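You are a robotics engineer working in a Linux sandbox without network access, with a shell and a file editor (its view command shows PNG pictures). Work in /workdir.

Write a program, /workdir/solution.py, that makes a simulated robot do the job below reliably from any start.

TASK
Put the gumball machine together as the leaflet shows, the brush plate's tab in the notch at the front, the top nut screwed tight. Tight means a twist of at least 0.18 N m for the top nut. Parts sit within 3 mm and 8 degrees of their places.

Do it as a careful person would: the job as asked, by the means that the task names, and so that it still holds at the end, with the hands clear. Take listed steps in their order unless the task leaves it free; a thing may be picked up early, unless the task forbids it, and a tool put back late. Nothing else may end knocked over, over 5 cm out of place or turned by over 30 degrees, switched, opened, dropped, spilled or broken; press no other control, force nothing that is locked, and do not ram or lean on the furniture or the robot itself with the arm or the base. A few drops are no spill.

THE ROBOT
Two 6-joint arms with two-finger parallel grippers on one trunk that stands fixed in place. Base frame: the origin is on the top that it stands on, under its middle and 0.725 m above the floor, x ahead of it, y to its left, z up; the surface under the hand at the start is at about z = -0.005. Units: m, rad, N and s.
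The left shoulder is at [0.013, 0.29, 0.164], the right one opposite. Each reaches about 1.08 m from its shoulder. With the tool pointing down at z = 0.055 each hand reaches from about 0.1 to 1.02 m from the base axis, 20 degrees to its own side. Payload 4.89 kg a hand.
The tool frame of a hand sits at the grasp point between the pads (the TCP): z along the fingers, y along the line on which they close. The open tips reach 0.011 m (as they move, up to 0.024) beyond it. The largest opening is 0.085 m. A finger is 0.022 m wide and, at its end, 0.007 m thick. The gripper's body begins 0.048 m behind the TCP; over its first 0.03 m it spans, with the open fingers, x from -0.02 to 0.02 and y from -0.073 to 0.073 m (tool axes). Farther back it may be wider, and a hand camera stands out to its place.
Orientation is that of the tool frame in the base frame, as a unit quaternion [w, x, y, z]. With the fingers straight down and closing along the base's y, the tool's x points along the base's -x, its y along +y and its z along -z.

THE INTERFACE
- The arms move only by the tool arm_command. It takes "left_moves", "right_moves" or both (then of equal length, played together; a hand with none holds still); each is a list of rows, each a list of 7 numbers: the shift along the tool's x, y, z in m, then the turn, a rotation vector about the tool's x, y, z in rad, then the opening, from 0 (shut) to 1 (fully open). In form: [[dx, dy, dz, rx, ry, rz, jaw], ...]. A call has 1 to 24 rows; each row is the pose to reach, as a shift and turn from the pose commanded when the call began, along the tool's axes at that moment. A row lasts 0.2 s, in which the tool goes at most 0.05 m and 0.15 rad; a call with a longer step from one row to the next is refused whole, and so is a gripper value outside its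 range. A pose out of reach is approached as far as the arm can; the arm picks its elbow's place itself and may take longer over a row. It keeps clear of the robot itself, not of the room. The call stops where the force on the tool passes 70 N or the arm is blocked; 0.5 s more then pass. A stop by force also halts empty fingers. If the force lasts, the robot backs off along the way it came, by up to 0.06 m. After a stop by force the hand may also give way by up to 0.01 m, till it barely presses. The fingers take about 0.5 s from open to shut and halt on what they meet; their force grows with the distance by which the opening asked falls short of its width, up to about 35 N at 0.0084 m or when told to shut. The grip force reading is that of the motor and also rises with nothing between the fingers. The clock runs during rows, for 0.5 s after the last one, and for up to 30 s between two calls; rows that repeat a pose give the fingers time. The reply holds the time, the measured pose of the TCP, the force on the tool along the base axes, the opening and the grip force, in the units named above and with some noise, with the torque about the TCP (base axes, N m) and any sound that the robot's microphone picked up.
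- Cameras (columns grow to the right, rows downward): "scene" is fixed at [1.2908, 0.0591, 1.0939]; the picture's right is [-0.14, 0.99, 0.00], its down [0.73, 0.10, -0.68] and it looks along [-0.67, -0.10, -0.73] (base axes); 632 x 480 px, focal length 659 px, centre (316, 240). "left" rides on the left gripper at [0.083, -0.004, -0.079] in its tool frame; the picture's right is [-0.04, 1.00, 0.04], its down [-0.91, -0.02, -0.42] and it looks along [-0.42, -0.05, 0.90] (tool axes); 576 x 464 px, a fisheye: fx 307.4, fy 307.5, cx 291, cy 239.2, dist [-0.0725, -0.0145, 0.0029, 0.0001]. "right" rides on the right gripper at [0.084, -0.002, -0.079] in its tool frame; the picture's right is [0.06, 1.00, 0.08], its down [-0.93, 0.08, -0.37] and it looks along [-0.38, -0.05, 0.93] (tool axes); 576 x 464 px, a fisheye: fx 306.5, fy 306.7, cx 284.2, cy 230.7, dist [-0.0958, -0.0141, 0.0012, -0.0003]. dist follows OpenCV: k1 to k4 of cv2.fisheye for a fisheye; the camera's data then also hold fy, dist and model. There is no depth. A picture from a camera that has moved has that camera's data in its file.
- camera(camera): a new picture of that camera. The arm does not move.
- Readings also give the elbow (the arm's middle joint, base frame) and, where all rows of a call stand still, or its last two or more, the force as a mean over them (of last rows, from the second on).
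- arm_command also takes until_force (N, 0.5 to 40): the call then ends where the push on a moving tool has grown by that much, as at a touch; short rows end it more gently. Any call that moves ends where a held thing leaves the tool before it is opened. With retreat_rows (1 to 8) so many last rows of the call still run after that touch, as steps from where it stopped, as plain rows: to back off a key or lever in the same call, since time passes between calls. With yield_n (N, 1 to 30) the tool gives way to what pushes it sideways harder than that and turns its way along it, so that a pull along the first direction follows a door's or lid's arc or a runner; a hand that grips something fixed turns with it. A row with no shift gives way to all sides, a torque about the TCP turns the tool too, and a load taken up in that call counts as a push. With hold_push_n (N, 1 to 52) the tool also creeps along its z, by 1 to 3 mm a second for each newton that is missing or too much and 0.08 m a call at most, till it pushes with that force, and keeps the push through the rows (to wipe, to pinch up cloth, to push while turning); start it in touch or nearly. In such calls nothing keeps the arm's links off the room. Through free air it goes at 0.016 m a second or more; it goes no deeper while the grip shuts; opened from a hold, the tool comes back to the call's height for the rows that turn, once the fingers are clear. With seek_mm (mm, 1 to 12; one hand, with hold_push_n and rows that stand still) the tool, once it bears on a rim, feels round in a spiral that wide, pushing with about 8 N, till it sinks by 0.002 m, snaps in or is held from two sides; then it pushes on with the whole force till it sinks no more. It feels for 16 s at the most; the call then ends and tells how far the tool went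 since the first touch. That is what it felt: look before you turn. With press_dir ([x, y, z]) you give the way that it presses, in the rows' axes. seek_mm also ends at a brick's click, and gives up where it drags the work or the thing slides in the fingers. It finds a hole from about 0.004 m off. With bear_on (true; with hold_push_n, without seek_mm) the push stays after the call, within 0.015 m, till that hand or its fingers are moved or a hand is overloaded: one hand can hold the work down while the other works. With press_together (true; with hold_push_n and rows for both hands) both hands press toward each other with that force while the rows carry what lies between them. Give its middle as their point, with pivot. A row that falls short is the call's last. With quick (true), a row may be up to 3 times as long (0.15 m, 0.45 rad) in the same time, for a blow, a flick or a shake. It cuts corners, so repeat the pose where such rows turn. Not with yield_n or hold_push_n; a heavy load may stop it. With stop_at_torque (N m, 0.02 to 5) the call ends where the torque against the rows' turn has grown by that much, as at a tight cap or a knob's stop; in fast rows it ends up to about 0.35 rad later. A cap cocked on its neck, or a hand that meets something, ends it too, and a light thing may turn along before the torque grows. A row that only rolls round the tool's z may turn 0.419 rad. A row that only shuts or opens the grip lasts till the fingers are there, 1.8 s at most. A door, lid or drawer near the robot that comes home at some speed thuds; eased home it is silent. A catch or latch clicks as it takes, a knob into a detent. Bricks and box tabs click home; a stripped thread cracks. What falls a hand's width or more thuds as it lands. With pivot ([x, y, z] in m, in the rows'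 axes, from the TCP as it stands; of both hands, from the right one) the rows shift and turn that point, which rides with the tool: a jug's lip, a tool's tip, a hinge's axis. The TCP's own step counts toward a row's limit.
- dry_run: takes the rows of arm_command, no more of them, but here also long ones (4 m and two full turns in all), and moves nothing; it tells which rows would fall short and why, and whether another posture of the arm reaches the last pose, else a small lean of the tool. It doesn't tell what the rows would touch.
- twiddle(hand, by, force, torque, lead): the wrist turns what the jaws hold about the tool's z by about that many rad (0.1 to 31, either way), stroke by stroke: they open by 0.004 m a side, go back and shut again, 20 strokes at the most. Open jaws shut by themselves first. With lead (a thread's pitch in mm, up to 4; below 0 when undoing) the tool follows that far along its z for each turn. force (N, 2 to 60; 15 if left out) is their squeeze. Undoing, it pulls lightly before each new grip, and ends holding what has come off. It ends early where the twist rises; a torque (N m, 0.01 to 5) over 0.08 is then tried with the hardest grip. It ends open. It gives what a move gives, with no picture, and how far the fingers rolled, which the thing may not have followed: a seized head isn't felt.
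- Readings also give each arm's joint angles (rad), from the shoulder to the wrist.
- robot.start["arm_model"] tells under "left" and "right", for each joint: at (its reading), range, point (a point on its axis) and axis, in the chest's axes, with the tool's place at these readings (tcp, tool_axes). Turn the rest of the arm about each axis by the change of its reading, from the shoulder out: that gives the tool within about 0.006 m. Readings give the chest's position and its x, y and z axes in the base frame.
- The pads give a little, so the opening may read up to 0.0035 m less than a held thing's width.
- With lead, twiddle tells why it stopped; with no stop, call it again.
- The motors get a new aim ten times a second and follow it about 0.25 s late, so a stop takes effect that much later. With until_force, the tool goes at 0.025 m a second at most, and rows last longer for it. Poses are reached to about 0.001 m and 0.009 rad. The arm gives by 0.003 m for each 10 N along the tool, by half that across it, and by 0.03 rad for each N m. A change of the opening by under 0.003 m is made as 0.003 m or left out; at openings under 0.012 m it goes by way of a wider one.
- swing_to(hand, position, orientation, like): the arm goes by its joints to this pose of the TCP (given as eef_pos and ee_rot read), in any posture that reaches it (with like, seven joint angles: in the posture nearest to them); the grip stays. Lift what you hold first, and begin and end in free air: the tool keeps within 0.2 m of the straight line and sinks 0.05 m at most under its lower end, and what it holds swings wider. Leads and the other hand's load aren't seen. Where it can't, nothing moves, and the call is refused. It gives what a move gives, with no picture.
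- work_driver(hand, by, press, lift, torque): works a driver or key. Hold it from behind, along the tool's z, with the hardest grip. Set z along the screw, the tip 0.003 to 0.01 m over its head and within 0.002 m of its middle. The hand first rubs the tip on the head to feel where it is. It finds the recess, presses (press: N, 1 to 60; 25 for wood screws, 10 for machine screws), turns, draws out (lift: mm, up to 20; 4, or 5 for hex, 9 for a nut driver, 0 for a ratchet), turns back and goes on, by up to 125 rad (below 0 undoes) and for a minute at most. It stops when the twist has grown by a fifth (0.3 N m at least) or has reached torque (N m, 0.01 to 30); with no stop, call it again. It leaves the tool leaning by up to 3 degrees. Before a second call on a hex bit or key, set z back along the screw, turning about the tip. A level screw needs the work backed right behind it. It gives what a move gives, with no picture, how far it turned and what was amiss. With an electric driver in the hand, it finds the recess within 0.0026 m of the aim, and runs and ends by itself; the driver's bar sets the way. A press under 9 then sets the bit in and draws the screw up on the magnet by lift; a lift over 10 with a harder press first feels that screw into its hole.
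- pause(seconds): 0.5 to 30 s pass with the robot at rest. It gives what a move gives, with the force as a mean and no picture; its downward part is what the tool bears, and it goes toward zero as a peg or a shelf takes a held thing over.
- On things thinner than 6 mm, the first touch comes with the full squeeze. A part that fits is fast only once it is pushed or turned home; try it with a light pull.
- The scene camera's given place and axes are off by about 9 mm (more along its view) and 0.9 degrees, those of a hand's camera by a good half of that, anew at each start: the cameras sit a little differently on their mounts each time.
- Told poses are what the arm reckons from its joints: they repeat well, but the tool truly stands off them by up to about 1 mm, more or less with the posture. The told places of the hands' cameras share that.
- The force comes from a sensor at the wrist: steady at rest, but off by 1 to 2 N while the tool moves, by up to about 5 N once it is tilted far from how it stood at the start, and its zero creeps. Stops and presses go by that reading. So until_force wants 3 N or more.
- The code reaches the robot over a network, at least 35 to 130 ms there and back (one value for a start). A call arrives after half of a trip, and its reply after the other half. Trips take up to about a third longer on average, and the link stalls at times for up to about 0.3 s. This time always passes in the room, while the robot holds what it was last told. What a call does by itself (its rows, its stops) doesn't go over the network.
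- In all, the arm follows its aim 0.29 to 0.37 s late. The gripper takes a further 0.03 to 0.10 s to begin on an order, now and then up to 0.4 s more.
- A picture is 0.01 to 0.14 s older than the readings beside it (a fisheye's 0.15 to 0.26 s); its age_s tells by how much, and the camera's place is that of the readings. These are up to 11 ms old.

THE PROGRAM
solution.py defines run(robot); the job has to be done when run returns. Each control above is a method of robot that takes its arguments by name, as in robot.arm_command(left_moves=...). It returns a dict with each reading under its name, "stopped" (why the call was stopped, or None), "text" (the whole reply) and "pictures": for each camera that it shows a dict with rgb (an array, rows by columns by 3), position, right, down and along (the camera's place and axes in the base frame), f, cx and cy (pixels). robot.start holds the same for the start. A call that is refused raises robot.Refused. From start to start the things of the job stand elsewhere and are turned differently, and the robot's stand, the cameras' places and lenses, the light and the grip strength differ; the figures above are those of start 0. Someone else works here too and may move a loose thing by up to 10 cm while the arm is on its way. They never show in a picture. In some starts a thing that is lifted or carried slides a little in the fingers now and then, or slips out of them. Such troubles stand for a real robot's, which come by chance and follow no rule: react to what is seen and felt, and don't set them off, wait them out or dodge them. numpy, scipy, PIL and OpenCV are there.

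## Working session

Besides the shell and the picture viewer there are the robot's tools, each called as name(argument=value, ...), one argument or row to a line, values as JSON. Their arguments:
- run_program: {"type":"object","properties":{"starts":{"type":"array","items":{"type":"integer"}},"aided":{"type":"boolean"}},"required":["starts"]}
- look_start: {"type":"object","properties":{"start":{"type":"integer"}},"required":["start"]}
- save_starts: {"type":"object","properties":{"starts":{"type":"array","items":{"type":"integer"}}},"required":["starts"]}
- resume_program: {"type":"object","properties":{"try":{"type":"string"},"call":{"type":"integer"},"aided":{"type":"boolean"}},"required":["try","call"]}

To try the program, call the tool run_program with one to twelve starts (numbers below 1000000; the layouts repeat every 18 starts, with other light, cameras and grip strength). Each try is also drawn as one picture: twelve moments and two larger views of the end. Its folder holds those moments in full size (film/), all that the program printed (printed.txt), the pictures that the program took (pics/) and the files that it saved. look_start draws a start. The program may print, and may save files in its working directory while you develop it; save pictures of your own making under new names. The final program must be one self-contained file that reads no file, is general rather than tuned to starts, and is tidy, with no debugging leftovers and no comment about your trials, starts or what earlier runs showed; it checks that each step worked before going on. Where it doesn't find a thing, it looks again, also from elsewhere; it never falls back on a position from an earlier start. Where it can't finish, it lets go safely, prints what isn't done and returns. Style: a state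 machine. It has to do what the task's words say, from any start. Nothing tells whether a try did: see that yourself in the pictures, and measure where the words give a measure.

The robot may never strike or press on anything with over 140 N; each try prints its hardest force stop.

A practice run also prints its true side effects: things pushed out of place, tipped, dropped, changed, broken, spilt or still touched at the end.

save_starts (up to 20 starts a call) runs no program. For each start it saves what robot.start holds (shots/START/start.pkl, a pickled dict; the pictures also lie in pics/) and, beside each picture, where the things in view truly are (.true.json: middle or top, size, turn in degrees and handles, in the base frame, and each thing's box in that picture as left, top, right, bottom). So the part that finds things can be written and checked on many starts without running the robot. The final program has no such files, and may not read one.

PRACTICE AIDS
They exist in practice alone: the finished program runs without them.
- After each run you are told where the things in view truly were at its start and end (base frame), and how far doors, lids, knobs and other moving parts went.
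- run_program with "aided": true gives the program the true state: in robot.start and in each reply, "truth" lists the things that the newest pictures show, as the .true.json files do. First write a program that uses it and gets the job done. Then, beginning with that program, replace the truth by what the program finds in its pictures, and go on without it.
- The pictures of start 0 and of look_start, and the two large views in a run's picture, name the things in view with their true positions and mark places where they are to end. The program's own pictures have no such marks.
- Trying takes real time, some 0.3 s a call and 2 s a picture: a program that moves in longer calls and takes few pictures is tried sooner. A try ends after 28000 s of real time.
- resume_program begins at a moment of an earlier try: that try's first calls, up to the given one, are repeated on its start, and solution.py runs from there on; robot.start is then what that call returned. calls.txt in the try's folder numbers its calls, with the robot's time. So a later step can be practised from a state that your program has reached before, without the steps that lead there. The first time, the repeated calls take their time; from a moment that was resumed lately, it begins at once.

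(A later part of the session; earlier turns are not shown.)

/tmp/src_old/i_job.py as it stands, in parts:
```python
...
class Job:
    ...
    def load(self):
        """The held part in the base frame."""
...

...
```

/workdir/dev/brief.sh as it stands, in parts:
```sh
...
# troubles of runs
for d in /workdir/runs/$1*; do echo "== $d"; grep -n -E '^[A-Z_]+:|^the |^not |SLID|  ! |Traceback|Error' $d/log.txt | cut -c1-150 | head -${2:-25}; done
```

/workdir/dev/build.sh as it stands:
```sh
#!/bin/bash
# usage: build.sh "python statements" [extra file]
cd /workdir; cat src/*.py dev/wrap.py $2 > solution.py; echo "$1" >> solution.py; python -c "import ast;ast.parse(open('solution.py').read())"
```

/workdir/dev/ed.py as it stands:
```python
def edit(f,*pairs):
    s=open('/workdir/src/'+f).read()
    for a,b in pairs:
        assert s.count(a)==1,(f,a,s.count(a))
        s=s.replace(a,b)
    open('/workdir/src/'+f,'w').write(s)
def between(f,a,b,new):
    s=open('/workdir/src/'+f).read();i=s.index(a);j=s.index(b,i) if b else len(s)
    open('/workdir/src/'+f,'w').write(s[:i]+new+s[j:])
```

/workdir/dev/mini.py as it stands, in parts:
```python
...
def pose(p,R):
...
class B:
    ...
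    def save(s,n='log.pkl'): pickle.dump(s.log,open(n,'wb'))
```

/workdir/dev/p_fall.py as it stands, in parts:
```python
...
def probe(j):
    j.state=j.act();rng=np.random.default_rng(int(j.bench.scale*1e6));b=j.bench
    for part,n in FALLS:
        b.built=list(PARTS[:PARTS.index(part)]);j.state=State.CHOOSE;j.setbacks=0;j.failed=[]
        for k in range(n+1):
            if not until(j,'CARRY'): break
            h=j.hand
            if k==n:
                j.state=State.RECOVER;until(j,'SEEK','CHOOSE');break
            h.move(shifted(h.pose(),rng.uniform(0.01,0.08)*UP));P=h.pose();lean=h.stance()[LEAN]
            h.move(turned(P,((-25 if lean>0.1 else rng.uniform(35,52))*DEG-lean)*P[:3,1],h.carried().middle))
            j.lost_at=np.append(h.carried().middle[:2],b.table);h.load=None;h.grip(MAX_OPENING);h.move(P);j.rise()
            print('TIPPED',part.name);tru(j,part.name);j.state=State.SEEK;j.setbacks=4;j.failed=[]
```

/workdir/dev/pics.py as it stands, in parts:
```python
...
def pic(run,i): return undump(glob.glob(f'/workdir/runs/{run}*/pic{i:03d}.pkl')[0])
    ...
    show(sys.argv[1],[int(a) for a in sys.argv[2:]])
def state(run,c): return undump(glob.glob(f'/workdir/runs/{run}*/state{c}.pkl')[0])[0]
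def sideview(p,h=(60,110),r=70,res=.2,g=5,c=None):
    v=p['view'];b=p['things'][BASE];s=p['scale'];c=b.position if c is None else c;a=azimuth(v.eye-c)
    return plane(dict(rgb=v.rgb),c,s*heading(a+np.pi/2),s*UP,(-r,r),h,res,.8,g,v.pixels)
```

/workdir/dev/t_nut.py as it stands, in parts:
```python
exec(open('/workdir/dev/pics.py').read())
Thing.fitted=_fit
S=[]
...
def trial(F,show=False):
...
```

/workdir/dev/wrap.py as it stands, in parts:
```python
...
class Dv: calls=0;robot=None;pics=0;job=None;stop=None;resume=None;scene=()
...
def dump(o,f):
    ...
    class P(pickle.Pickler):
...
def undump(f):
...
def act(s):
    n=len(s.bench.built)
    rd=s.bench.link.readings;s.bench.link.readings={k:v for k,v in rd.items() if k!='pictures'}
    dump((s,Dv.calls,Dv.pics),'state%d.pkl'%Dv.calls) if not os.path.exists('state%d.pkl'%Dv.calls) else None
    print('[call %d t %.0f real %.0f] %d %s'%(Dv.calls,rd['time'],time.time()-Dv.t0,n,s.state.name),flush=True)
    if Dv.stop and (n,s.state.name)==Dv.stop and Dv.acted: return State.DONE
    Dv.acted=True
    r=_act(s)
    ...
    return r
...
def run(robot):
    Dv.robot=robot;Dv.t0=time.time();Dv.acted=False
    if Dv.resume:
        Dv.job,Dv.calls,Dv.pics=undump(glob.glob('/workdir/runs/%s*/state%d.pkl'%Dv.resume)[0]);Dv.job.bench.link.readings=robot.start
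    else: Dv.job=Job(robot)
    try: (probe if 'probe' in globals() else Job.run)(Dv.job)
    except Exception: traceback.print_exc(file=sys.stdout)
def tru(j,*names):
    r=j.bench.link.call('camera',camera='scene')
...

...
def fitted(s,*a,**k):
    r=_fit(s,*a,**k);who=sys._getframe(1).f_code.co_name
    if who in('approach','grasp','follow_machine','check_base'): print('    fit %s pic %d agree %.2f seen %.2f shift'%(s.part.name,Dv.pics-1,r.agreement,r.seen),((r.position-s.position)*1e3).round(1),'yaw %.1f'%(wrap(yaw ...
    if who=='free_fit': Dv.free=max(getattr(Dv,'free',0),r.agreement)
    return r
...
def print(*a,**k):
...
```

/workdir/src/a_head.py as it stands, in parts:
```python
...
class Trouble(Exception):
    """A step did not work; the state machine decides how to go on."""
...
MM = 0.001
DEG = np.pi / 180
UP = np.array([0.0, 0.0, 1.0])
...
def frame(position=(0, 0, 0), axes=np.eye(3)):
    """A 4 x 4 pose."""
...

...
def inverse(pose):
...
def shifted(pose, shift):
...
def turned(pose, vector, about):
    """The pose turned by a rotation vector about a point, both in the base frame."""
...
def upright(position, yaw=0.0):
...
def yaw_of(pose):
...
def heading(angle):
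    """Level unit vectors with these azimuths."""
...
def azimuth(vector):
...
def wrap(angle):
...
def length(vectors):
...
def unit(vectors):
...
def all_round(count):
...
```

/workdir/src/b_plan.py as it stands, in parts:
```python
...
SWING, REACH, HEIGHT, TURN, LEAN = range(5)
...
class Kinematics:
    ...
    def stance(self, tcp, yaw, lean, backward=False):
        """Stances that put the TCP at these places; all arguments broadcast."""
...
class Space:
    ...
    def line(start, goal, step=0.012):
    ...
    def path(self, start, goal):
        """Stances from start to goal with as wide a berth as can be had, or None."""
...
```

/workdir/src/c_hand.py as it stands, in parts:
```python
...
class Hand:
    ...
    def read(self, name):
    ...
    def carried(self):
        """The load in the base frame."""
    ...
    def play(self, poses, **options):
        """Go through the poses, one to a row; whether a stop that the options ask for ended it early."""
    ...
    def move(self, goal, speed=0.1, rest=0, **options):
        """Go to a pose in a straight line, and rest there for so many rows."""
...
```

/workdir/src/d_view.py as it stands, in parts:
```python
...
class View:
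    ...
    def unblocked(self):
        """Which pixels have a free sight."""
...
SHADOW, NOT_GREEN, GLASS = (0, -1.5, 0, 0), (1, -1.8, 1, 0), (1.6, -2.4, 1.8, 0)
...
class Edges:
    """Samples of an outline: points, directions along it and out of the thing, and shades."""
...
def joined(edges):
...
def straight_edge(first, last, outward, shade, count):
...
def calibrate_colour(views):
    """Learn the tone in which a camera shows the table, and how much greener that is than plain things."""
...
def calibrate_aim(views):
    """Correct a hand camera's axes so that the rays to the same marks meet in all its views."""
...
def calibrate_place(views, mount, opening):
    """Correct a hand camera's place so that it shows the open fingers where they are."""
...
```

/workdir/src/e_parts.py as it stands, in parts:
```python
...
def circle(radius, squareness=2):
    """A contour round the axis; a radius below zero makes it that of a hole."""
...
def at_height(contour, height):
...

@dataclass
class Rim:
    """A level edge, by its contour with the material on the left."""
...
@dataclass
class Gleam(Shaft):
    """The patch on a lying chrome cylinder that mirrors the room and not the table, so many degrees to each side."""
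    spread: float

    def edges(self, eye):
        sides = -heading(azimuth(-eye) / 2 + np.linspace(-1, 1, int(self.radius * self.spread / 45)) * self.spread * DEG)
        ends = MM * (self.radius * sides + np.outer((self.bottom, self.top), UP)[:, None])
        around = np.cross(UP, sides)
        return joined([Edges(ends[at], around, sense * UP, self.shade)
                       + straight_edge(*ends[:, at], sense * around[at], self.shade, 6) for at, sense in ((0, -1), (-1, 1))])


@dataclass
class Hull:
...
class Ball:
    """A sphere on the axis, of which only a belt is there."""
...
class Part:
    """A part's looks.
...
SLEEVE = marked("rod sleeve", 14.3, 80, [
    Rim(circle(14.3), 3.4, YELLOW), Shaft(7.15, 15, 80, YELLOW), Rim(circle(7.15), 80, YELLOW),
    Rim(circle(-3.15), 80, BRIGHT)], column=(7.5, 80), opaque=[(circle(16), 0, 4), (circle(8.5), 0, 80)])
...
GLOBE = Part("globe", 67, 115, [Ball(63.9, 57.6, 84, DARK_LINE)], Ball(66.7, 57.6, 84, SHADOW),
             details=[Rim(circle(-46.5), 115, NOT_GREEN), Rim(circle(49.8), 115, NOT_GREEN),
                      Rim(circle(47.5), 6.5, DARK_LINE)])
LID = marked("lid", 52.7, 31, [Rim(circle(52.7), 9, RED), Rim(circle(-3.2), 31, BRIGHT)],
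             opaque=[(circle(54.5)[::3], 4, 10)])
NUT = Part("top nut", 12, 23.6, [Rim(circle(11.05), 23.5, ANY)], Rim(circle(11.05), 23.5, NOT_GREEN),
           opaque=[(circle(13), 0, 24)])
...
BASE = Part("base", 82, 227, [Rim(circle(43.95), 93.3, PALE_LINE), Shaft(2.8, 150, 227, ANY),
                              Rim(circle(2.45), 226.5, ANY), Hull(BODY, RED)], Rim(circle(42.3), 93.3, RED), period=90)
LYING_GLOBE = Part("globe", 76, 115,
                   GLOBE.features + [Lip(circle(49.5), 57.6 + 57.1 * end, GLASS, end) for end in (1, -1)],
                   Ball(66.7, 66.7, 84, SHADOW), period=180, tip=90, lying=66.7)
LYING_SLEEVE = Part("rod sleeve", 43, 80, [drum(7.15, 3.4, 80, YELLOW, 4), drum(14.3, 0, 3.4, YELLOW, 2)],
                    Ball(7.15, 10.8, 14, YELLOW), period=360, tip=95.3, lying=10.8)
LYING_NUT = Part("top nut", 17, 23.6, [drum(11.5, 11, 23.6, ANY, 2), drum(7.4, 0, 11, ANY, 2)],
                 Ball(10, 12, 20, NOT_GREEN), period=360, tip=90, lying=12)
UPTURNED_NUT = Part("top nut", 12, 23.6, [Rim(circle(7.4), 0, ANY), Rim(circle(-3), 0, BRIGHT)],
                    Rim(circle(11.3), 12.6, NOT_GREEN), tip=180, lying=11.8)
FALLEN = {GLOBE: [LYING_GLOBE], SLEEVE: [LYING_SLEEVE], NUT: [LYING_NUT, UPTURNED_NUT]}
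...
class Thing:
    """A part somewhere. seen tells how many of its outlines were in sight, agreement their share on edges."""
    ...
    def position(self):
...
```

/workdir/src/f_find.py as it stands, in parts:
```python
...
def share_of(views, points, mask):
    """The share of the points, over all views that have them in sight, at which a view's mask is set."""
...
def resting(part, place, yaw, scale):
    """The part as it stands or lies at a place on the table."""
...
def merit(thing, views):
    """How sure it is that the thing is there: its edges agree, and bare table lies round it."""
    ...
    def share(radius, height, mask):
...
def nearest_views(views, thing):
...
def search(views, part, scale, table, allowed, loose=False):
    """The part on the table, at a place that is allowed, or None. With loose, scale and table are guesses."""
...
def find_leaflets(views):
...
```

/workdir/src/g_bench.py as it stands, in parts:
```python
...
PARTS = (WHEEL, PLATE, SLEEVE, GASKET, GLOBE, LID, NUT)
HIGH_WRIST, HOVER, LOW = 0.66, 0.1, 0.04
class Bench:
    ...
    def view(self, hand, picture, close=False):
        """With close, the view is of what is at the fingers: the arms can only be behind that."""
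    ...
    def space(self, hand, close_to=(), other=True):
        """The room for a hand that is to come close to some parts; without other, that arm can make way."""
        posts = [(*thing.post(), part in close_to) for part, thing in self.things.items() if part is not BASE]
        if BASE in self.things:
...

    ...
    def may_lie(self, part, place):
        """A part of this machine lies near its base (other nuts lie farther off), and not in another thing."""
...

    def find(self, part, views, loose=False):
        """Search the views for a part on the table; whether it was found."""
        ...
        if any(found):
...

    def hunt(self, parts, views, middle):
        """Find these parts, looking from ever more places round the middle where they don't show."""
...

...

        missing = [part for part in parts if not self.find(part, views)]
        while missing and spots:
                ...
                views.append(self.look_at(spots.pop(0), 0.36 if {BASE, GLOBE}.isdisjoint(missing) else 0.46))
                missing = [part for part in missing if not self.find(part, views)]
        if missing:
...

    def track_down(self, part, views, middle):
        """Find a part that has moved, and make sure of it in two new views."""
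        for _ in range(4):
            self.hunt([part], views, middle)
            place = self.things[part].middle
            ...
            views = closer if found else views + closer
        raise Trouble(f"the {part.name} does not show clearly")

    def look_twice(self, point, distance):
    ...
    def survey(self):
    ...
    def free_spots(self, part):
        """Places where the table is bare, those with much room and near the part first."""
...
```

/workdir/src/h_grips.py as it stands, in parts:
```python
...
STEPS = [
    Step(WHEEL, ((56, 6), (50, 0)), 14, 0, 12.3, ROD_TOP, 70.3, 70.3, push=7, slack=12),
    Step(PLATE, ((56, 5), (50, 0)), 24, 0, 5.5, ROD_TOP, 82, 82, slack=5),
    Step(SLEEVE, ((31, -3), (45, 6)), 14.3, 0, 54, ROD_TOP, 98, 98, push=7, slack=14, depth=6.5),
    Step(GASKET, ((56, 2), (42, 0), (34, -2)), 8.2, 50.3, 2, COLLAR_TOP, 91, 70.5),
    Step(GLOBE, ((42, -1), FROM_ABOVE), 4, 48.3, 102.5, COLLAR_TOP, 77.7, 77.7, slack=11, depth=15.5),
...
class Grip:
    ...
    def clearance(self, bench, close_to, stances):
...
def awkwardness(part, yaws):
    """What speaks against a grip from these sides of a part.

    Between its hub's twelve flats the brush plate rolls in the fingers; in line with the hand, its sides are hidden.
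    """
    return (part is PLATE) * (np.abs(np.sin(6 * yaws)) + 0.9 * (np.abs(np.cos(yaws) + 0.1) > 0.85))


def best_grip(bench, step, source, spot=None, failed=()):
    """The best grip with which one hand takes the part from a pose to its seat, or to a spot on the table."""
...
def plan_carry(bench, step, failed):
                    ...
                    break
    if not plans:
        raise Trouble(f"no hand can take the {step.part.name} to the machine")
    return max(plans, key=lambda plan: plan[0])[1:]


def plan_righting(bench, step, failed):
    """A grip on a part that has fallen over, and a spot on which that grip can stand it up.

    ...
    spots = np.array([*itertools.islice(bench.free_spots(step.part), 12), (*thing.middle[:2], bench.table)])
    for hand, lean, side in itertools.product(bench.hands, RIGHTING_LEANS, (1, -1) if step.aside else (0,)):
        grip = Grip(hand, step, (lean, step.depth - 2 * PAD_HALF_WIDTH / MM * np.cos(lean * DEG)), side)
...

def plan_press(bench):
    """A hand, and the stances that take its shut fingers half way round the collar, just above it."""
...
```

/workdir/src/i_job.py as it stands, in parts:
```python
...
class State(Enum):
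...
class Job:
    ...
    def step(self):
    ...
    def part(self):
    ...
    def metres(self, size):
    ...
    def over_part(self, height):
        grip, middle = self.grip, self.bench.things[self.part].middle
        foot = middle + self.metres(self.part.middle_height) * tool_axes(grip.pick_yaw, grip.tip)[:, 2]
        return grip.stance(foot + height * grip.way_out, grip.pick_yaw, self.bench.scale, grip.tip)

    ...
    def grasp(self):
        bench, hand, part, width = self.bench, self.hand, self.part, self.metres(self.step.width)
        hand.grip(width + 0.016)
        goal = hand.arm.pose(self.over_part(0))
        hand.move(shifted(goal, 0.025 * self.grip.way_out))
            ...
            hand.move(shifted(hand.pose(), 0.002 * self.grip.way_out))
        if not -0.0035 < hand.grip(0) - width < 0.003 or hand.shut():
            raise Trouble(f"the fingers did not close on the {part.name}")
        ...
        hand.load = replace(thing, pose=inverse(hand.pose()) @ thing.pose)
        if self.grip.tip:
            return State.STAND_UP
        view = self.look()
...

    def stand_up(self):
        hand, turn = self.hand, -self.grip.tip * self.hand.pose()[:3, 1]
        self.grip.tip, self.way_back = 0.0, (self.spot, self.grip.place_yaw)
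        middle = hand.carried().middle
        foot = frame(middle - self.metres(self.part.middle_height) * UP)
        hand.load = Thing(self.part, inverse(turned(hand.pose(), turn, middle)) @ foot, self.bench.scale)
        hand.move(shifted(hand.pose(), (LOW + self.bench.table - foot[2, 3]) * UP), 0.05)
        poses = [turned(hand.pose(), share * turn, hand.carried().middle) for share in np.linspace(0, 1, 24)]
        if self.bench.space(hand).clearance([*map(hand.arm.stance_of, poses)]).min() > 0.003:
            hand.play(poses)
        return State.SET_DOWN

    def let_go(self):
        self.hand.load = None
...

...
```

View /tmp/v.png

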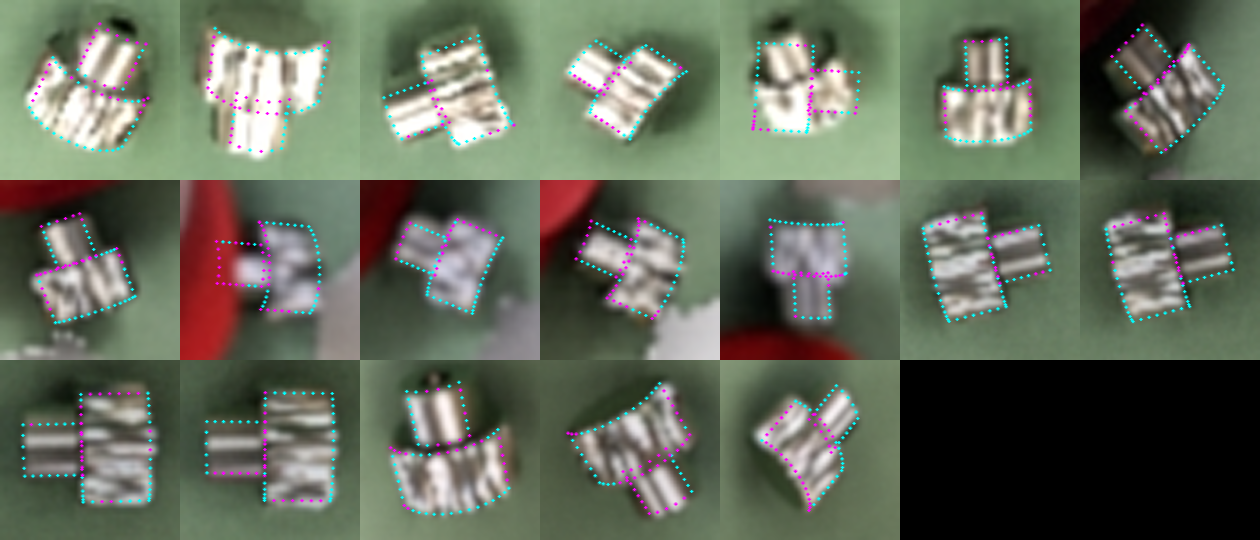

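```bash
cd /workdir; cat > /tmp/e.py <<'E'
exec(open('/workdir/dev/ed.py').read())
between('e_parts.py','class Gleam','@dataclass\nclass Hull','''class Gleam(Shaft):
    """The patch on a lying chrome cylinder that mirrors the room and not the table; top is its free end."""
    spread: float

    def edges(self, eye):
        sides = -heading(azimuth(-eye) / 2 + np.linspace(-1, 1, int(self.radius * self.spread)) * self.spread)
        ends, around = MM * (self.radius * sides + np.outer((self.bottom, self.top), UP)[:, None]), np.cross(UP, sides)
        return joined([Edges(ends[1], around, np.sign(self.top - self.bottom) * UP, self.shade),
                       straight_edge(*ends[:, 0], -around[0], self.shade, 6),
                       straight_edge(*ends[:, -1], around[-1], self.shade, 6)])


''')
between('e_parts.py','LYING_NUT = ','UPTURNED_NUT = ','''LYING_NUT = Part("top nut", 17, 23.6, [Gleam(11.5, 11, 23.6, NOT_GREEN, 1.2), Gleam(7.4, 11, 0, NOT_GREEN, 0.75)],
                 Ball(10, 12, 20, NOT_GREEN), period=360, tip=90, lying=12)
''')
edit('g_bench.py',("part in close_to) for part, thing in self.things.items() if part is not BASE]","part in close_to or thing.part in close_to)\n                 for part, thing in self.things.items() if part is not BASE]"))
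between('g_bench.py','    def find(self','    def hunt(','''    def find(self, part, views, loose=False, where=lambda place: True):
        """Search the views for a part on the table; whether it was found."""
        def allowed(place):
            return where(place) and self.may_lie(part, place)

        found = [search(views, looks, self.scale, self.table, allowed, loose)
                 for looks in [part] + (FALLEN.get(part, []) if part in self.handled else [])]
        if any(found):
            self.things[part] = max(filter(None, found), key=lambda thing: merit(thing, nearest_views(views, thing)))
        return any(found)

''')
edit('g_bench.py',("def hunt(self, parts, views, middle):","def hunt(self, parts, views, middle, **limits):"),
("for part in parts if not self.find(part, views)]","for part in parts if not self.find(part, views, **limits)]"),
("for part in missing if not self.find(part, views)]","for part in missing if not self.find(part, views, **limits)]"))
between('g_bench.py','        for _ in range(4):\n            self.hunt','        raise Trouble(f"the {part.name} does not show clearly")','''        tried = []
        while len(tried) < 7:
            self.hunt([part], views, middle, where=lambda place: all(length(place[:2] - old) > 0.02 for old in tried))
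            tried.append(self.things[part].middle[:2])
            views = views + self.look_twice(self.things[part].middle, 0.2 + 1.5 * part.radius * MM)
            if self.find(part, views[-2:], where=lambda place: length(place[:2] - tried[-1]) < 0.06):
                return
''')
edit('h_grips.py',
('''    """What speaks against a grip from these sides of a part.

    Between its hub's twelve flats the brush plate rolls in the fingers; in line with the hand, its sides are hidden.
    """
''','''    """What speaks against a grip from these sides of a part.

    A part on its side is taken across its axis. Between its hub's twelve flats the brush plate rolls in
    the fingers, and in line with the hand its straight edges are hidden.
    """
    if part.tip % 180:
        return np.where(np.abs(np.sin(yaws)) < 0.01, 0, np.inf)
'''))
between('h_grips.py','def plan_righting','    for hand, lean, side in','''def righting_grip(bench, step, thing, spots, failed=()):
    """The best grip on a part that has fallen over, with the spot on which it can stand that part up; or None.

    Either neck of the globe may come up. A nut that stands on its head is turned onto any side first.
    """
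    half, plans = step.part.middle_height * bench.scale * MM, []
    tops = {LYING_GLOBE: np.outer((1, -1), thing.pose[:3, 2]),
            UPTURNED_NUT: heading(all_round(12))}.get(thing.part, [thing.pose[:3, 2]])
''')
between('h_grips.py','''    if not plans:
        raise Trouble(f"no hand can stand''','def plan_press','''    return max(plans, key=lambda plan: plan[0])[1:] if plans else None


def plan_righting(bench, step, failed):
    """A grip that stands a fallen part up, or first takes it as it lies to where there is room; and the spot."""
    thing = bench.things[step.part]
    source = upright((*thing.middle[:2], bench.table), azimuth(thing.pose[:3, 2]))
    spots = np.array([*itertools.islice(bench.free_spots(step.part), 24), source[:3, 3]])
    plans = [righting_grip(bench, step, thing, spots, failed)]
    lift = replace(step, part=thing.part, low=1.5)
    if not step.aside and not (plans[0] and plans[0][0].room > 0.005) and best_grip(bench, lift, source, source):
        for place, turn in itertools.product(spots, (0, 60, -60, 120, -120, 180)):
            yaw = yaw_of(source) + turn * DEG
            second = righting_grip(bench, step, resting(thing.part, place, yaw, bench.scale), place[None])
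            first = second and second[0].room > 0.008 and best_grip(bench, lift, source, upright(place, yaw), failed)
            if first:
                plans.append((first, upright(place, yaw)))
                break
    if not any(plans):
        raise Trouble(f"no hand can stand the {step.part.name} up")
    return max(filter(None, plans), key=lambda plan: plan[0].room)


''')
edit('i_job.py',
("self.metres(self.part.middle_height) * tool_axes","self.metres(grip.step.part.middle_height) * tool_axes"),
('''        if self.grip.tip:
            return State.STAND_UP''','''        if thing.part.tip:
            return State.STAND_UP'''))
between('i_job.py','    def stand_up','    def let_go','''    def stand_up(self):
        hand, grip = self.hand, self.grip
        turn, middle = -grip.tip * hand.pose()[:3, 1], hand.carried().middle
        grip.tip, self.way_back = 0.0, (self.spot, grip.place_yaw)
        foot = middle - self.metres(grip.step.part.middle_height) * UP
        hand.load = Thing(grip.step.part, inverse(turned(hand.pose(), turn, middle)) @ frame(foot), self.bench.scale)
        hand.move(shifted(hand.pose(), (self.bench.table + LOW - foot[2]) * UP), 0.05)
        poses = [turned(hand.pose(), share * turn, hand.carried().middle) for share in np.linspace(0, 1, 24)]
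        if turn.any() and self.bench.space(hand).clearance([*map(hand.arm.stance_of, poses)]).min() > 0.003:
            hand.play(poses)
        return State.SET_DOWN

''')
E
python /tmp/e.py; cat > /tmp/a.py <<'E'
exec(open('/workdir/dev/t_nut.py').read())
for sh in (NOT_GREEN,(1,-1.6,1,0),(1,-1.4,1,0)):
    print(sh);trial([Gleam(11.5,11,23.6,sh,1.2),Gleam(7.4,11,0,sh,.75)],sh==NOT_GREEN)
for d,i,p,c in S:
    V=[p['view']];out=[]
    for looks in [NUT]+FALLEN[NUT]:
      for rr in (.06,.3):
        t=search(V,looks,p['scale'],p['table'],lambda x:0.07<length((x-p['things'][BASE].position)[:2]) and length((x-c)[:2])<rr)
        out.append(('%3.0f: '%looks.tip if rr<.1 else '')+('%.2f %3.0f %4.0f'%(merit(t,V),length((t.middle-c)[:2]*1e3),azimuth(t.pose[:3,2])/DEG) if t else '      -      '))
    print('%3d %.2f'%(i,d),*out)
E
python /tmp/a.py
```

```text
(1, -1.8, 1, 0)
0.75/61 0.71/63 0.67/59 0.76/61 0.86/60 0.93/60 0.74/152 0.75/154 0.44/146 0.58/159 0.66/153 0.59/161 0.90/26 0.90/27 0.69/26 0.64/28 0.72/24 0.57/28 0.55/25
(1, -1.6, 1, 0)
0.71/61 0.71/63 0.67/57 0.74/60 0.88/59 0.95/60 0.53/148 0.71/153 0.35/145 0.63/160 0.52/166 0.62/162 0.82/26 0.85/27 0.67/26 0.72/26 0.60/24 0.55/29 0.62/26
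(1, -1.4, 1, 0)
0.71/62 0.71/63 0.64/57 0.74/59 0.88/59 0.91/60 0.57/147 0.65/152 0.35/146 0.65/160 0.45/167 0.64/162 0.79/26 0.90/27 0.62/26 0.70/25 0.57/23 0.55/29 0.69/26
101 0.23   0:       -       0.64 208    0  90: 0.72   1   61 0.72   1   61 180: 0.51   5    0 0.51   5    0
 73 0.23   0:       -       0.62 247    0  90: 0.71   2   63 0.71   2   63 180:       -             -      
100 0.23   0:       -       0.77 211    0  90: 0.67   1   59 0.67   1   59 180:       -             -      
 93 0.32   0:       -       0.52 268    0  90: 0.79   2   61 0.79   2   61 180: 0.62   8    0 0.62   8    0
117 0.36   0: 0.65   2    0 0.77 190    0  90: 0.87   2   60 0.87   2   60 180: 0.60   5    0 0.60   5    0
 97 0.38   0:       -             -        90: 0.94   1   59 0.94   1   59 180: 0.53   6    0 0.59 180    0
 93 0.23   0:       -             -        90: 0.74   1  153 0.74   1  153 180:       -             -      
125 0.33   0:       -       0.51 262    0  90: 0.75   1  154 0.75   1  154 180:       -             -      
146 0.34   0:       -             -        90:       -             -       180: 0.56  46    0 0.56  46    0
144 0.36   0:       -       0.73  61    0  90: 0.59   1  159 0.59   1  159 180:       -             -      
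127 0.37   0: 0.54   4    0 0.54   4    0  90: 0.66   1  155 0.66   1  155 180:       -             -      
 99 0.39   0: 0.54   8    0 0.54   8    0  90: 0.58   1  161 0.58   1  161 180:       -             -      
 81 0.22   0:       -             -        90: 0.90   0   26 0.90   0   26 180: 0.56   7    0 0.56   7    0
 76 0.22   0:       -       0.59 225    0  90: 0.90   0   27 0.90   0   27 180:       -       0.50 242    0
 77 0.22   0:       -       0.69 216    0  90: 0.60   2   25 0.60   2   25 180:       -             -      
 80 0.22   0:       -       0.64 239    0  90: 0.65   2   28 0.65   2   28 180:       -             -      
 67 0.22   0:       -       0.63 187    0  90: 0.69   1   24 0.69   1   24 180: 0.52   5    0 0.52   5    0
 66 0.22   0:       -             -        90: 0.59   1   28 0.59   1   28 180:       -             -      
 68 0.28   0:       -       0.61 241    0  90: 0.56   1   25 0.56   1   25 180: 0.52   7    0 0.52   7    0
```

```bash
cd /workdir; cat > dev/t_right.py <<'E'
exec(open('/workdir/dev/pics.py').read())
rng=np.random.default_rng(1);import collections
tot=collections.Counter()
for d in sorted(glob.glob('runs/04[12]_*')):
    run=os.path.basename(d);m=re.search(r'\[call (\d+) [^\n]*\] \d CHOOSE',open(d+'/log.txt').read());line=[]
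    for part,looks in((SLEEVE,LYING_SLEEVE),(GLOBE,LYING_GLOBE),(NUT,LYING_NUT)):
        j=state(run,int(m[1]));b=j.bench;n=PARTS.index(part);b.built=list(PARTS[:n]);src=b.things[part].position.copy();base=b.things[BASE].position
        for q in b.built: b.things.pop(q)
        s=''
        for k in range(5):
            for _ in range(100):
                x=src+rng.uniform(0,1)*(base-src)+rng.normal(0,.06,3)*(1,1,0)
                if all(length(x-t.position)>(q.radius+looks.radius*(1 if part is GLOBE else .6))*b.scale*MM for q,t in b.things.items() if q is not part) and share_of(b.overview,x[None],lambda v:v.table)>.5: break
            b.things[part]=resting(looks,x,rng.uniform(0,7),b.scale);t0=time.time()
            try: g,sp=plan_righting(b,STEPS[n],[]);r='D' if g.tip else 'r'
            except Trouble: r='X'
            tot[part.name,r]+=1;s+=' %s%.0f'%(r,length(x-base)*100)+('(%.0fs)'%(time.time()-t0) if time.time()-t0>8 else '')
        line.append(s)
    print(run,' |'.join(line),flush=True)
print(sorted(tot.items()))
E
timeout 560 python dev/t_right.py
```

```text
Traceback (most recent call last):
  File "/workdir/dev/t_right.py", line 7, in <module>
    j=state(run,int(m[1]));b=j.bench;n=PARTS.index(part);b.built=list(PARTS[:n]);src=b.things[part].position.copy();base=b.things[BASE].position
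  File "<string>", line 9, in state
IndexError: list index out of range
```

```bash
cd /workdir; for d in runs/03[4-9]* runs/04*; do echo -n "$(basename $d):$(ls $d | grep -c state)/$(ls $d | grep -c 'pic.*pkl') "; done; echo; ls runs/009_*/log.pkl runs/010_*/log.pkl | wc -l; du -sh runs; ls -la runs/042_start126/state35.pkl runs/042_start126/pic000.pkl
```

```text
034_start1:1/27 034_start22:1/17 034_start7:1/27 035_start0:6/56 035_start10:1/133 035_start4:40/98 035_start8:35/120 036_start26:4/41 036_start40:9/51 037_start36:5/91 037_start37:9/82 037_start38:2/82 037_start39:5/100 037_start41:10/102 037_start42:6/87 038_start41:0/0 039_start41:0/0 040_start41:0/0 041_start58:1/175 041_start79:1/88 041_start80:7/94 041_start81:5/96 041_start82:3/269 041_start83:1/13 041_start84:2/103 041_start85:4/96 041_start86:5/94 041_start87:1/104 041_start88:1/113 041_start89:1/99 042_start126:1/119 042_start128:1/17 042_start131:1/147 042_start137:1/92 
19
5.2G	runs
-rw-r--r-- 1 agent agent 811876 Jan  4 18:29 runs/042_start126/pic000.pklls: cannot access 'runs/042_start126/state35.pkl': No such file or directory
```

```bash
cd /workdir; cat >> dev/pics.py <<'E'
def job_after_survey(run):
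    j=state(run,0);b=j.bench;P=[];i=0
    while True:
        try: p=pic(run,i)
        except IndexError: return None
        if p['state']!='SURVEY': break
        P.append(p);i+=1
    f=glob.glob(f'/workdir/runs/{run}*')[0]+'/survey.pkl'
    if os.path.exists(f): L,b.leaflets=undump(f)
    else:
        L={}
        for h in b.hands:
            own=[q['view'] for q in P[:10] if q['side']==h.side];L[h.side]=own[0].lens
            for v in own: v.lens=own[0].lens
            calibrate_aim(own);calibrate_place(own,h.mount,h.read('width'));calibrate_colour(own)
        for q in P[10:]+[p]: L[q['side']]=q['view'].lens
    for q in P: q['view'].lens=L[q['side']];q['view'].clear=q['view'].unblocked()
    b.overview=[q['view'] for q in P];b.things,b.scale,b.table=p['things'],p['scale'],p['table'];b.link.readings=P[-1]['readings'];b.handled=set()
    if not os.path.exists(f): b.leaflets=[replace(l,table=b.table) for l in find_leaflets(b.overview[:10])];dump((L,b.leaflets),f)
    return j
RUNS18=['035_start0','037_start37','042_start128','037_start39','041_start58','042_start131','037_start42']+['041_start%d'%i for i in (79,80,81,82)]+['042_start137']+['041_start%d'%i for i in range(84,90)]
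E
sed -i 's/RUNS18=\[.035_start0./RUNS18=["042_start126"/' dev/pics.py
python - <<'E'
s=open('/workdir/dev/t_right.py').read()
s=s.replace("for d in sorted(glob.glob('runs/04[12]_*')):","for run in RUNS18[int(sys.argv[1])::2]:")
s=s.replace("    run=os.path.basename(d);m=re.search(r'\\[call (\\d+) [^\\n]*\\] \\d CHOOSE',open(d+'/log.txt').read());line=[]","    line=[];j=job_after_survey(run);T=dict(j.bench.things)")
s=s.replace("j=state(run,int(m[1]));b=j.bench;","b=j.bench;b.things=dict(T);")
open('/workdir/dev/t_right.py','w').write(s)
E
export OMP_NUM_THREADS=1; (timeout 570 python dev/t_right.py 0 > /tmp/r0 2>&1 &); timeout 570 python dev/t_right.py 1; sleep 5; cat /tmp/r0
```

```text
037_start37  r13 D16 D15 D13 D17 | D19 D28 D33 D28 D30 | r12 D14 r27 r22 D32
037_start39  r17 r17 r21 r15 D15 | D21 D27 D17 D20 D40 | D14 D12 r15 D26 D27
042_start131  D27 D13 D22 D11 D15 | D26 D27 D26 D23 D30 | D25 r15 r14 X11 D24
041_start79  r12 X11 D11 D16 X12 | D29 D30 D26 D36 D27 | D17 D21 D19 D21 r12(12s)
041_start81  X16 D14 X25 r16 r18 | D25 D29 D19 D19 D30 | r21 D16 D16 X18 X14
042_start137  r20(27s) r16(13s) r12(22s) X24 X15 | D32 D20 D24 D38 D23 | r20 r19 D15 D14 D11
041_start85  r14 X11 D13 D26 X12 | D21 D32 D30 D25 D26 | D18 D18 D15 D11 D22
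041_start87  X15 r21 X15 X15 r17 | D23 D20 D24 D35 D31 | X13 X10 D26 r13 D28
041_start89  X12 D22 D12 r16 r13(25s) | D19 D36 D33 D42 D23 | r12 r17 X10 X12 r12
[(('globe', 'D'), 45), (('rod sleeve', 'D'), 17), (('rod sleeve', 'X'), 12), (('rod sleeve', 'r'), 16), (('top nut', 'D'), 24), (('top nut', 'X'), 7), (('top nut', 'r'), 14)]
042_start126  X16 r12 D14 D13 r13 | D18 D28 D19 D31 D20 | r11 r14 r15 r13 X10
042_start128  r13 D19 r16 X12 D12 | D18 D21 D29 D21 D39 | D15 D16 X26 X10 r24
041_start58  r17 r11 D14 r14 r17 | D31 D26 D27 D23 D28 | r16(22s) r18 D16 D15 X12
037_start42  r25(13s) D13 D16 r26 r14(23s) | D29 D32 D28 D32 D31 | D20 r12 r13 r12 D22
041_start80  r25 r36 r40 r15(10s) D28 | D21 D22 D22 D25 D33 | r23 r13 D28 D27 X11
041_start82  r21 X13 r29(19s) r36 r32 | D30 D27 D26 D28 D34 | X12 D27 D29 D26 D21
041_start84  D12 r30 r15 r23 X14 | D30 D17 D27 D22 D21 | D12 X13 D16 X10 D12
041_start86  r13 X15 r18 D14 r16 | D22 D36 D27 D38 D25 | r24 X11 r12 D21 r19
```

```bash
cd /workdir; cat > /tmp/e.py <<'E'
exec(open('/workdir/dev/ed.py').read())
edit('h_grips.py',("A part on its side is taken across its axis. Between","A part on its side is best taken across its axis. Between"),
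("        return np.where(np.abs(np.sin(yaws)) < 0.01, 0, np.inf)\n","        skew = np.abs(np.sin(yaws))\n        return np.where(skew * part.height < 41, 2 * skew, np.inf)\n"))
edit('i_job.py',('''        hand.grip(width + 0.016)
''','''        skew = 0.006 * bool(self.grip.step.part.tip)
        hand.grip(width + skew + 0.016)
'''),("- width < 0.003 or","- width < skew + 0.003 or"))
E
python /tmp/e.py; export OMP_NUM_THREADS=1; (timeout 570 python dev/t_right.py 1 > /tmp/r0 2>&1 &); cat > /tmp/a.py <<'E'
exec(open('/workdir/dev/pics.py').read())
Thing.fitted=_fit
R=[]
def feats(t,V):
    pl=t.middle-t.part.middle_height*t.scale*MM*UP
    sh=lambda r,h,m:share_of(V,pl+at_height(circle(r),h)*t.scale*MM,m)
    return (merit(t,V),t.agreement,t.seen,sh(22,0,lambda v:v.table),sh(30,12,lambda v:v.table),sh(5,23,lambda v:v.table),sh(5,23,lambda v:v.red),max(unit(pl-v.eye)@v.pose[:3,2] for v in V),max(unit(v.eye-pl)[2] for v in V))
for run in RUNS18:
    j=job_after_survey(run);b=j.bench;c=b.things[NUT].position
    for V in [b.overview]+[[v] for v in b.overview]+[[pic(run,i)['view']] for i in range(13,17)]:
        for true in (1,0):
          for looks in [NUT]+([] if true or len(V)>1 else [UPTURNED_NUT]):
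            t=search(V,looks,b.scale,b.table,lambda x:b.may_lie(NUT,x) and (length(x-c)<.008 if true else length(x-c)>.03))
            if t: R.append((true,len(V)>1,looks.tip,*feats(t,nearest_views(V,t))))
np.save('/tmp/nut.npy',R)
E
timeout 560 python /tmp/a.py; python - <<'E'
import numpy as np
np.set_printoptions(precision=2,suppress=True,linewidth=170)
R=np.load('/tmp/nut.npy')
for t in(1,0):
  for m in(1,0):
    X=R[(R[:,0]==t)&(R[:,1]==m),2:];print(t,m,len(X))
    if len(X): print(np.percentile(X,[0,10,50,90,100],axis=0))
E
cat /tmp/r0
```

```text
1 1 18
[[0.   0.77 0.77 4.58 0.71 0.81 0.   0.   0.9  0.9 ]
 [0.   0.86 0.86 4.81 0.8  0.94 0.   0.   0.92 0.93]
 [0.   0.96 0.96 5.   0.88 1.   0.   0.   0.97 0.97]
 [0.   0.99 0.99 5.   0.93 1.   0.   0.   0.99 1.  ]
 [0.   1.   1.   5.   0.99 1.   0.   0.   0.99 1.  ]]
1 0 48
[[0.   0.56 0.56 0.58 0.71 0.79 0.   0.   0.54 0.54]
 [0.   0.76 0.76 1.   0.8  0.97 0.   0.   0.71 0.65]
 [0.   1.   1.   1.   0.93 1.   0.   0.   0.9  0.91]
 [0.   1.   1.   1.   1.   1.   0.   0.   0.96 0.98]
 [0.   1.   1.   1.   1.   1.   0.   0.   0.98 1.  ]]
0 1 0
0 0 83
[[  0.     0.5    0.5    0.81   0.35   0.33   0.     0.     0.53   0.28]
 [  0.     0.52   0.52   1.     0.46   0.41   0.     0.     0.58   0.43]
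 [  0.     0.57   0.58   1.     0.69   0.53   0.     0.     0.74   0.67]
 [180.     0.72   0.72   1.     1.     0.95   0.79   0.     0.93   0.91]
 [180.     0.98   0.98   1.     1.     1.     1.     0.68   0.98   0.99]]
037_start37  r13 D16 D15 D13 D17 | D19 D28 D33 D28 D30 | r12 D14 r27 r22 D32
```

```bash
cd /workdir; cat > /tmp/e.py <<'E'
exec(open('/workdir/dev/ed.py').read())
between('f_find.py','    def share(radius, height, mask):','def nearest_views','''    def share(radius, height, mask=lambda view: view.table):
        return share_of(views, place + at_height(circle(radius), height) * thing.scale * MM, mask)

    apart = 0.3 + 1.6 * share(thing.part.radius + 10, 0)
    if thing.part.name == NUT.name:         # so small an outline often finds edges by chance
        apart = share(30, 12) / 0.75 * (share(5, 22) < 0.6)
    coloured = thing.part is not LID or share(35, 14, lambda view: view.red) > 0.4
    return coloured * thing.agreement * min(1, apart) * min(1, thing.seen + 0.3)


''')
E
python /tmp/e.py;  cat > /tmp/a.py <<'E'
exec(open('/workdir/dev/t_nut.py').read())
for i in (112,113,114,127,128,129,130): S.append((0,i,pic('041_start82',i),np.array([.5222,-.0126,0])))
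for d,i,p,c in S:
    V=[p['view']];out=[]
    for looks in [NUT]+FALLEN[NUT]:
      for rr in (.06,.3):
        t=search(V,looks,p['scale'],p['table'],lambda x:0.07<length((x-p['things'][BASE].position)[:2]) and length((x-c)[:2])<rr)
        out.append(('%3.0f: '%looks.tip if rr<.1 else '')+('%.2f %3.0f'%(merit(t,V),length((t.middle-c)[:2]*1e3)) if t else '   -    '))
    print('%3d %.2f'%(i,d),*out)
E
export OMP_NUM_THREADS=1; python /tmp/a.py; sleep 120; cat /tmp/r0
```

```text
101 0.23   0:    -        -      90: 0.72   1 0.72   1 180: 0.51   5 0.51   5
 73 0.23   0:    -        -      90: 0.71   2 0.71   2 180:    -        -    
100 0.23   0:    -     0.50 273  90: 0.67   1 0.67   1 180:    -        -    
 93 0.32   0:    -        -      90: 0.79   2 0.79   2 180: 0.62   8 0.62   8
117 0.36   0: 0.65   2 0.77 190  90: 0.87   2 0.87   2 180: 0.60   5 0.60   5
 97 0.38   0:    -        -      90: 0.94   1 0.94   1 180: 0.53   6 0.53   6
 93 0.23   0:    -        -      90: 0.53   1 0.53   1 180:    -        -    
125 0.33   0:    -        -      90: 0.51   1 0.51   1 180:    -        -    
146 0.34   0:    -        -      90:    -        -     180:    -        -    
144 0.36   0:    -        -      90:    -        -     180:    -        -    
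127 0.37   0:    -        -      90:    -        -     180:    -        -    
 99 0.39   0:    -        -      90:    -        -     180:    -        -    
 81 0.22   0:    -        -      90: 0.90   0 0.90   0 180: 0.56   7 0.56   7
 76 0.22   0:    -        -      90: 0.90   0 0.90   0 180:    -        -    
 77 0.22   0:    -     0.62 236  90: 0.60   2 0.60   2 180:    -        -    
 80 0.22   0:    -     0.64 239  90: 0.65   2 0.65   2 180:    -        -    
 67 0.22   0:    -     0.63 187  90: 0.69   1 0.69   1 180: 0.52   5 0.52   5
 66 0.22   0:    -        -      90: 0.59   1 0.59   1 180:    -        -    
 68 0.28   0:    -        -      90: 0.56   1 0.56   1 180: 0.52   7 0.52   7
112 0.00   0: 0.68   7 0.68   7  90:    -        -     180: 0.77   1 0.77   1
113 0.00   0: 0.57   3 0.57   3  90:    -        -     180: 0.79   2 0.79   2
114 0.00   0: 0.80   6 0.80   6  90: 0.57   5 0.57   5 180: 0.90   1 0.90   1
127 0.00   0:    -        -      90:    -        -     180: 0.89   0 0.89   0
128 0.00   0: 0.74   7 0.74   7  90: 0.53   5 0.53   5 180: 0.96   1 0.96   1
129 0.00   0: 0.62   5 0.62   5  90:    -        -     180: 0.85   0 0.85   0
130 0.00   0: 0.52   8 0.52   8  90:    -        -     180: 0.88   1 0.88   1
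037_start37  r13 D16 D15 D13 D17 | D19 D28 D33 D28 D30 | r12 D14 r27 r22 D32
037_start39  r17 r17 r21 r15 D15 | D21 D27 D17 D20 D40 | D14 D12 r15 D26 D27
042_start131  D27 D13 D22 D11 D15 | D26 D27 D26 D23 D30 | D25 r15 r14 r11 D24
041_start79  r12 r11 D11 D16 r12 | D29 D30 D26 D36 D27 | D17 D21 D19 D21 r12
041_start81  r16 D14 r25 r16 r18 | D25 D29 D19 D19 D30 | r21 D16 D16 X18 X14
```

```bash
cd /workdir; pkill -f t_right; cat > /tmp/e.py <<'E'
exec(open('/workdir/dev/ed.py').read())
edit('../dev/wrap.py',("""    dump((s,Dv.calls,Dv.pics),'state%d.pkl'%Dv.calls) if not os.path.exists('state%d.pkl'%Dv.calls) else None
""","""    ov,s.bench.overview=s.bench.overview,[]
    if ov and not os.path.exists('overview.pkl'): dump(ov,'overview.pkl')
    dump((s,Dv.calls,Dv.pics),'state%d.pkl'%Dv.calls) if not os.path.exists('state%d.pkl'%Dv.calls) else None
    s.bench.overview=ov
"""),("Dv.job.bench.link.readings=robot.start","Dv.job.bench.link.readings=robot.start;Dv.job.bench.overview=undump(glob.glob('/workdir/runs/%s*/overview.pkl'%Dv.resume[0])[0])"),
("    print('    fit %s pic","    print('    fit %s pic") if 0 else ("def tru(j,*names):","def tru(j,*names):"))
edit('../dev/pics.py',("def state(run,c): return undump(glob.glob(f'/workdir/runs/{run}*/state{c}.pkl')[0])[0]","""def state(run,c):
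    j=undump(glob.glob(f'/workdir/runs/{run}*/state{c}.pkl')[0])[0]
    for f in glob.glob(f'/workdir/runs/{run}*/overview.pkl')[:bool(c)]: j.bench.overview=undump(f)
    return j"""))
s=open('/workdir/dev/p_fall.py').read()
s=s.replace("""            h.move(shifted(h.pose(),rng.uniform(0.01,0.08)*UP));P=h.pose();lean=h.stance()[LEAN]
            h.move(turned(P,((-25 if lean>0.1 else rng.uniform(35,52))*DEG-lean)*P[:3,1],h.carried().middle))
""","""            P=shifted(h.pose(),rng.uniform(0.01,0.05)*UP);lean=h.stance()[LEAN]
            with contextlib.suppress(Trouble):
                h.move(P);h.move(turned(P,((-25 if lean>0.1 else rng.uniform(35,52))*DEG-lean)*P[:3,1],h.carried().middle))
""")
open('/workdir/dev/p_fall.py','w').write(s)
E
python /tmp/e.py; rm -rf runs/03[5-6]*/state[1-9]*.pkl; dev/build.sh "FALLS=[(SLEEVE,2),(NUT,3)]" dev/p_fall.py
```

```text
(no output)
```

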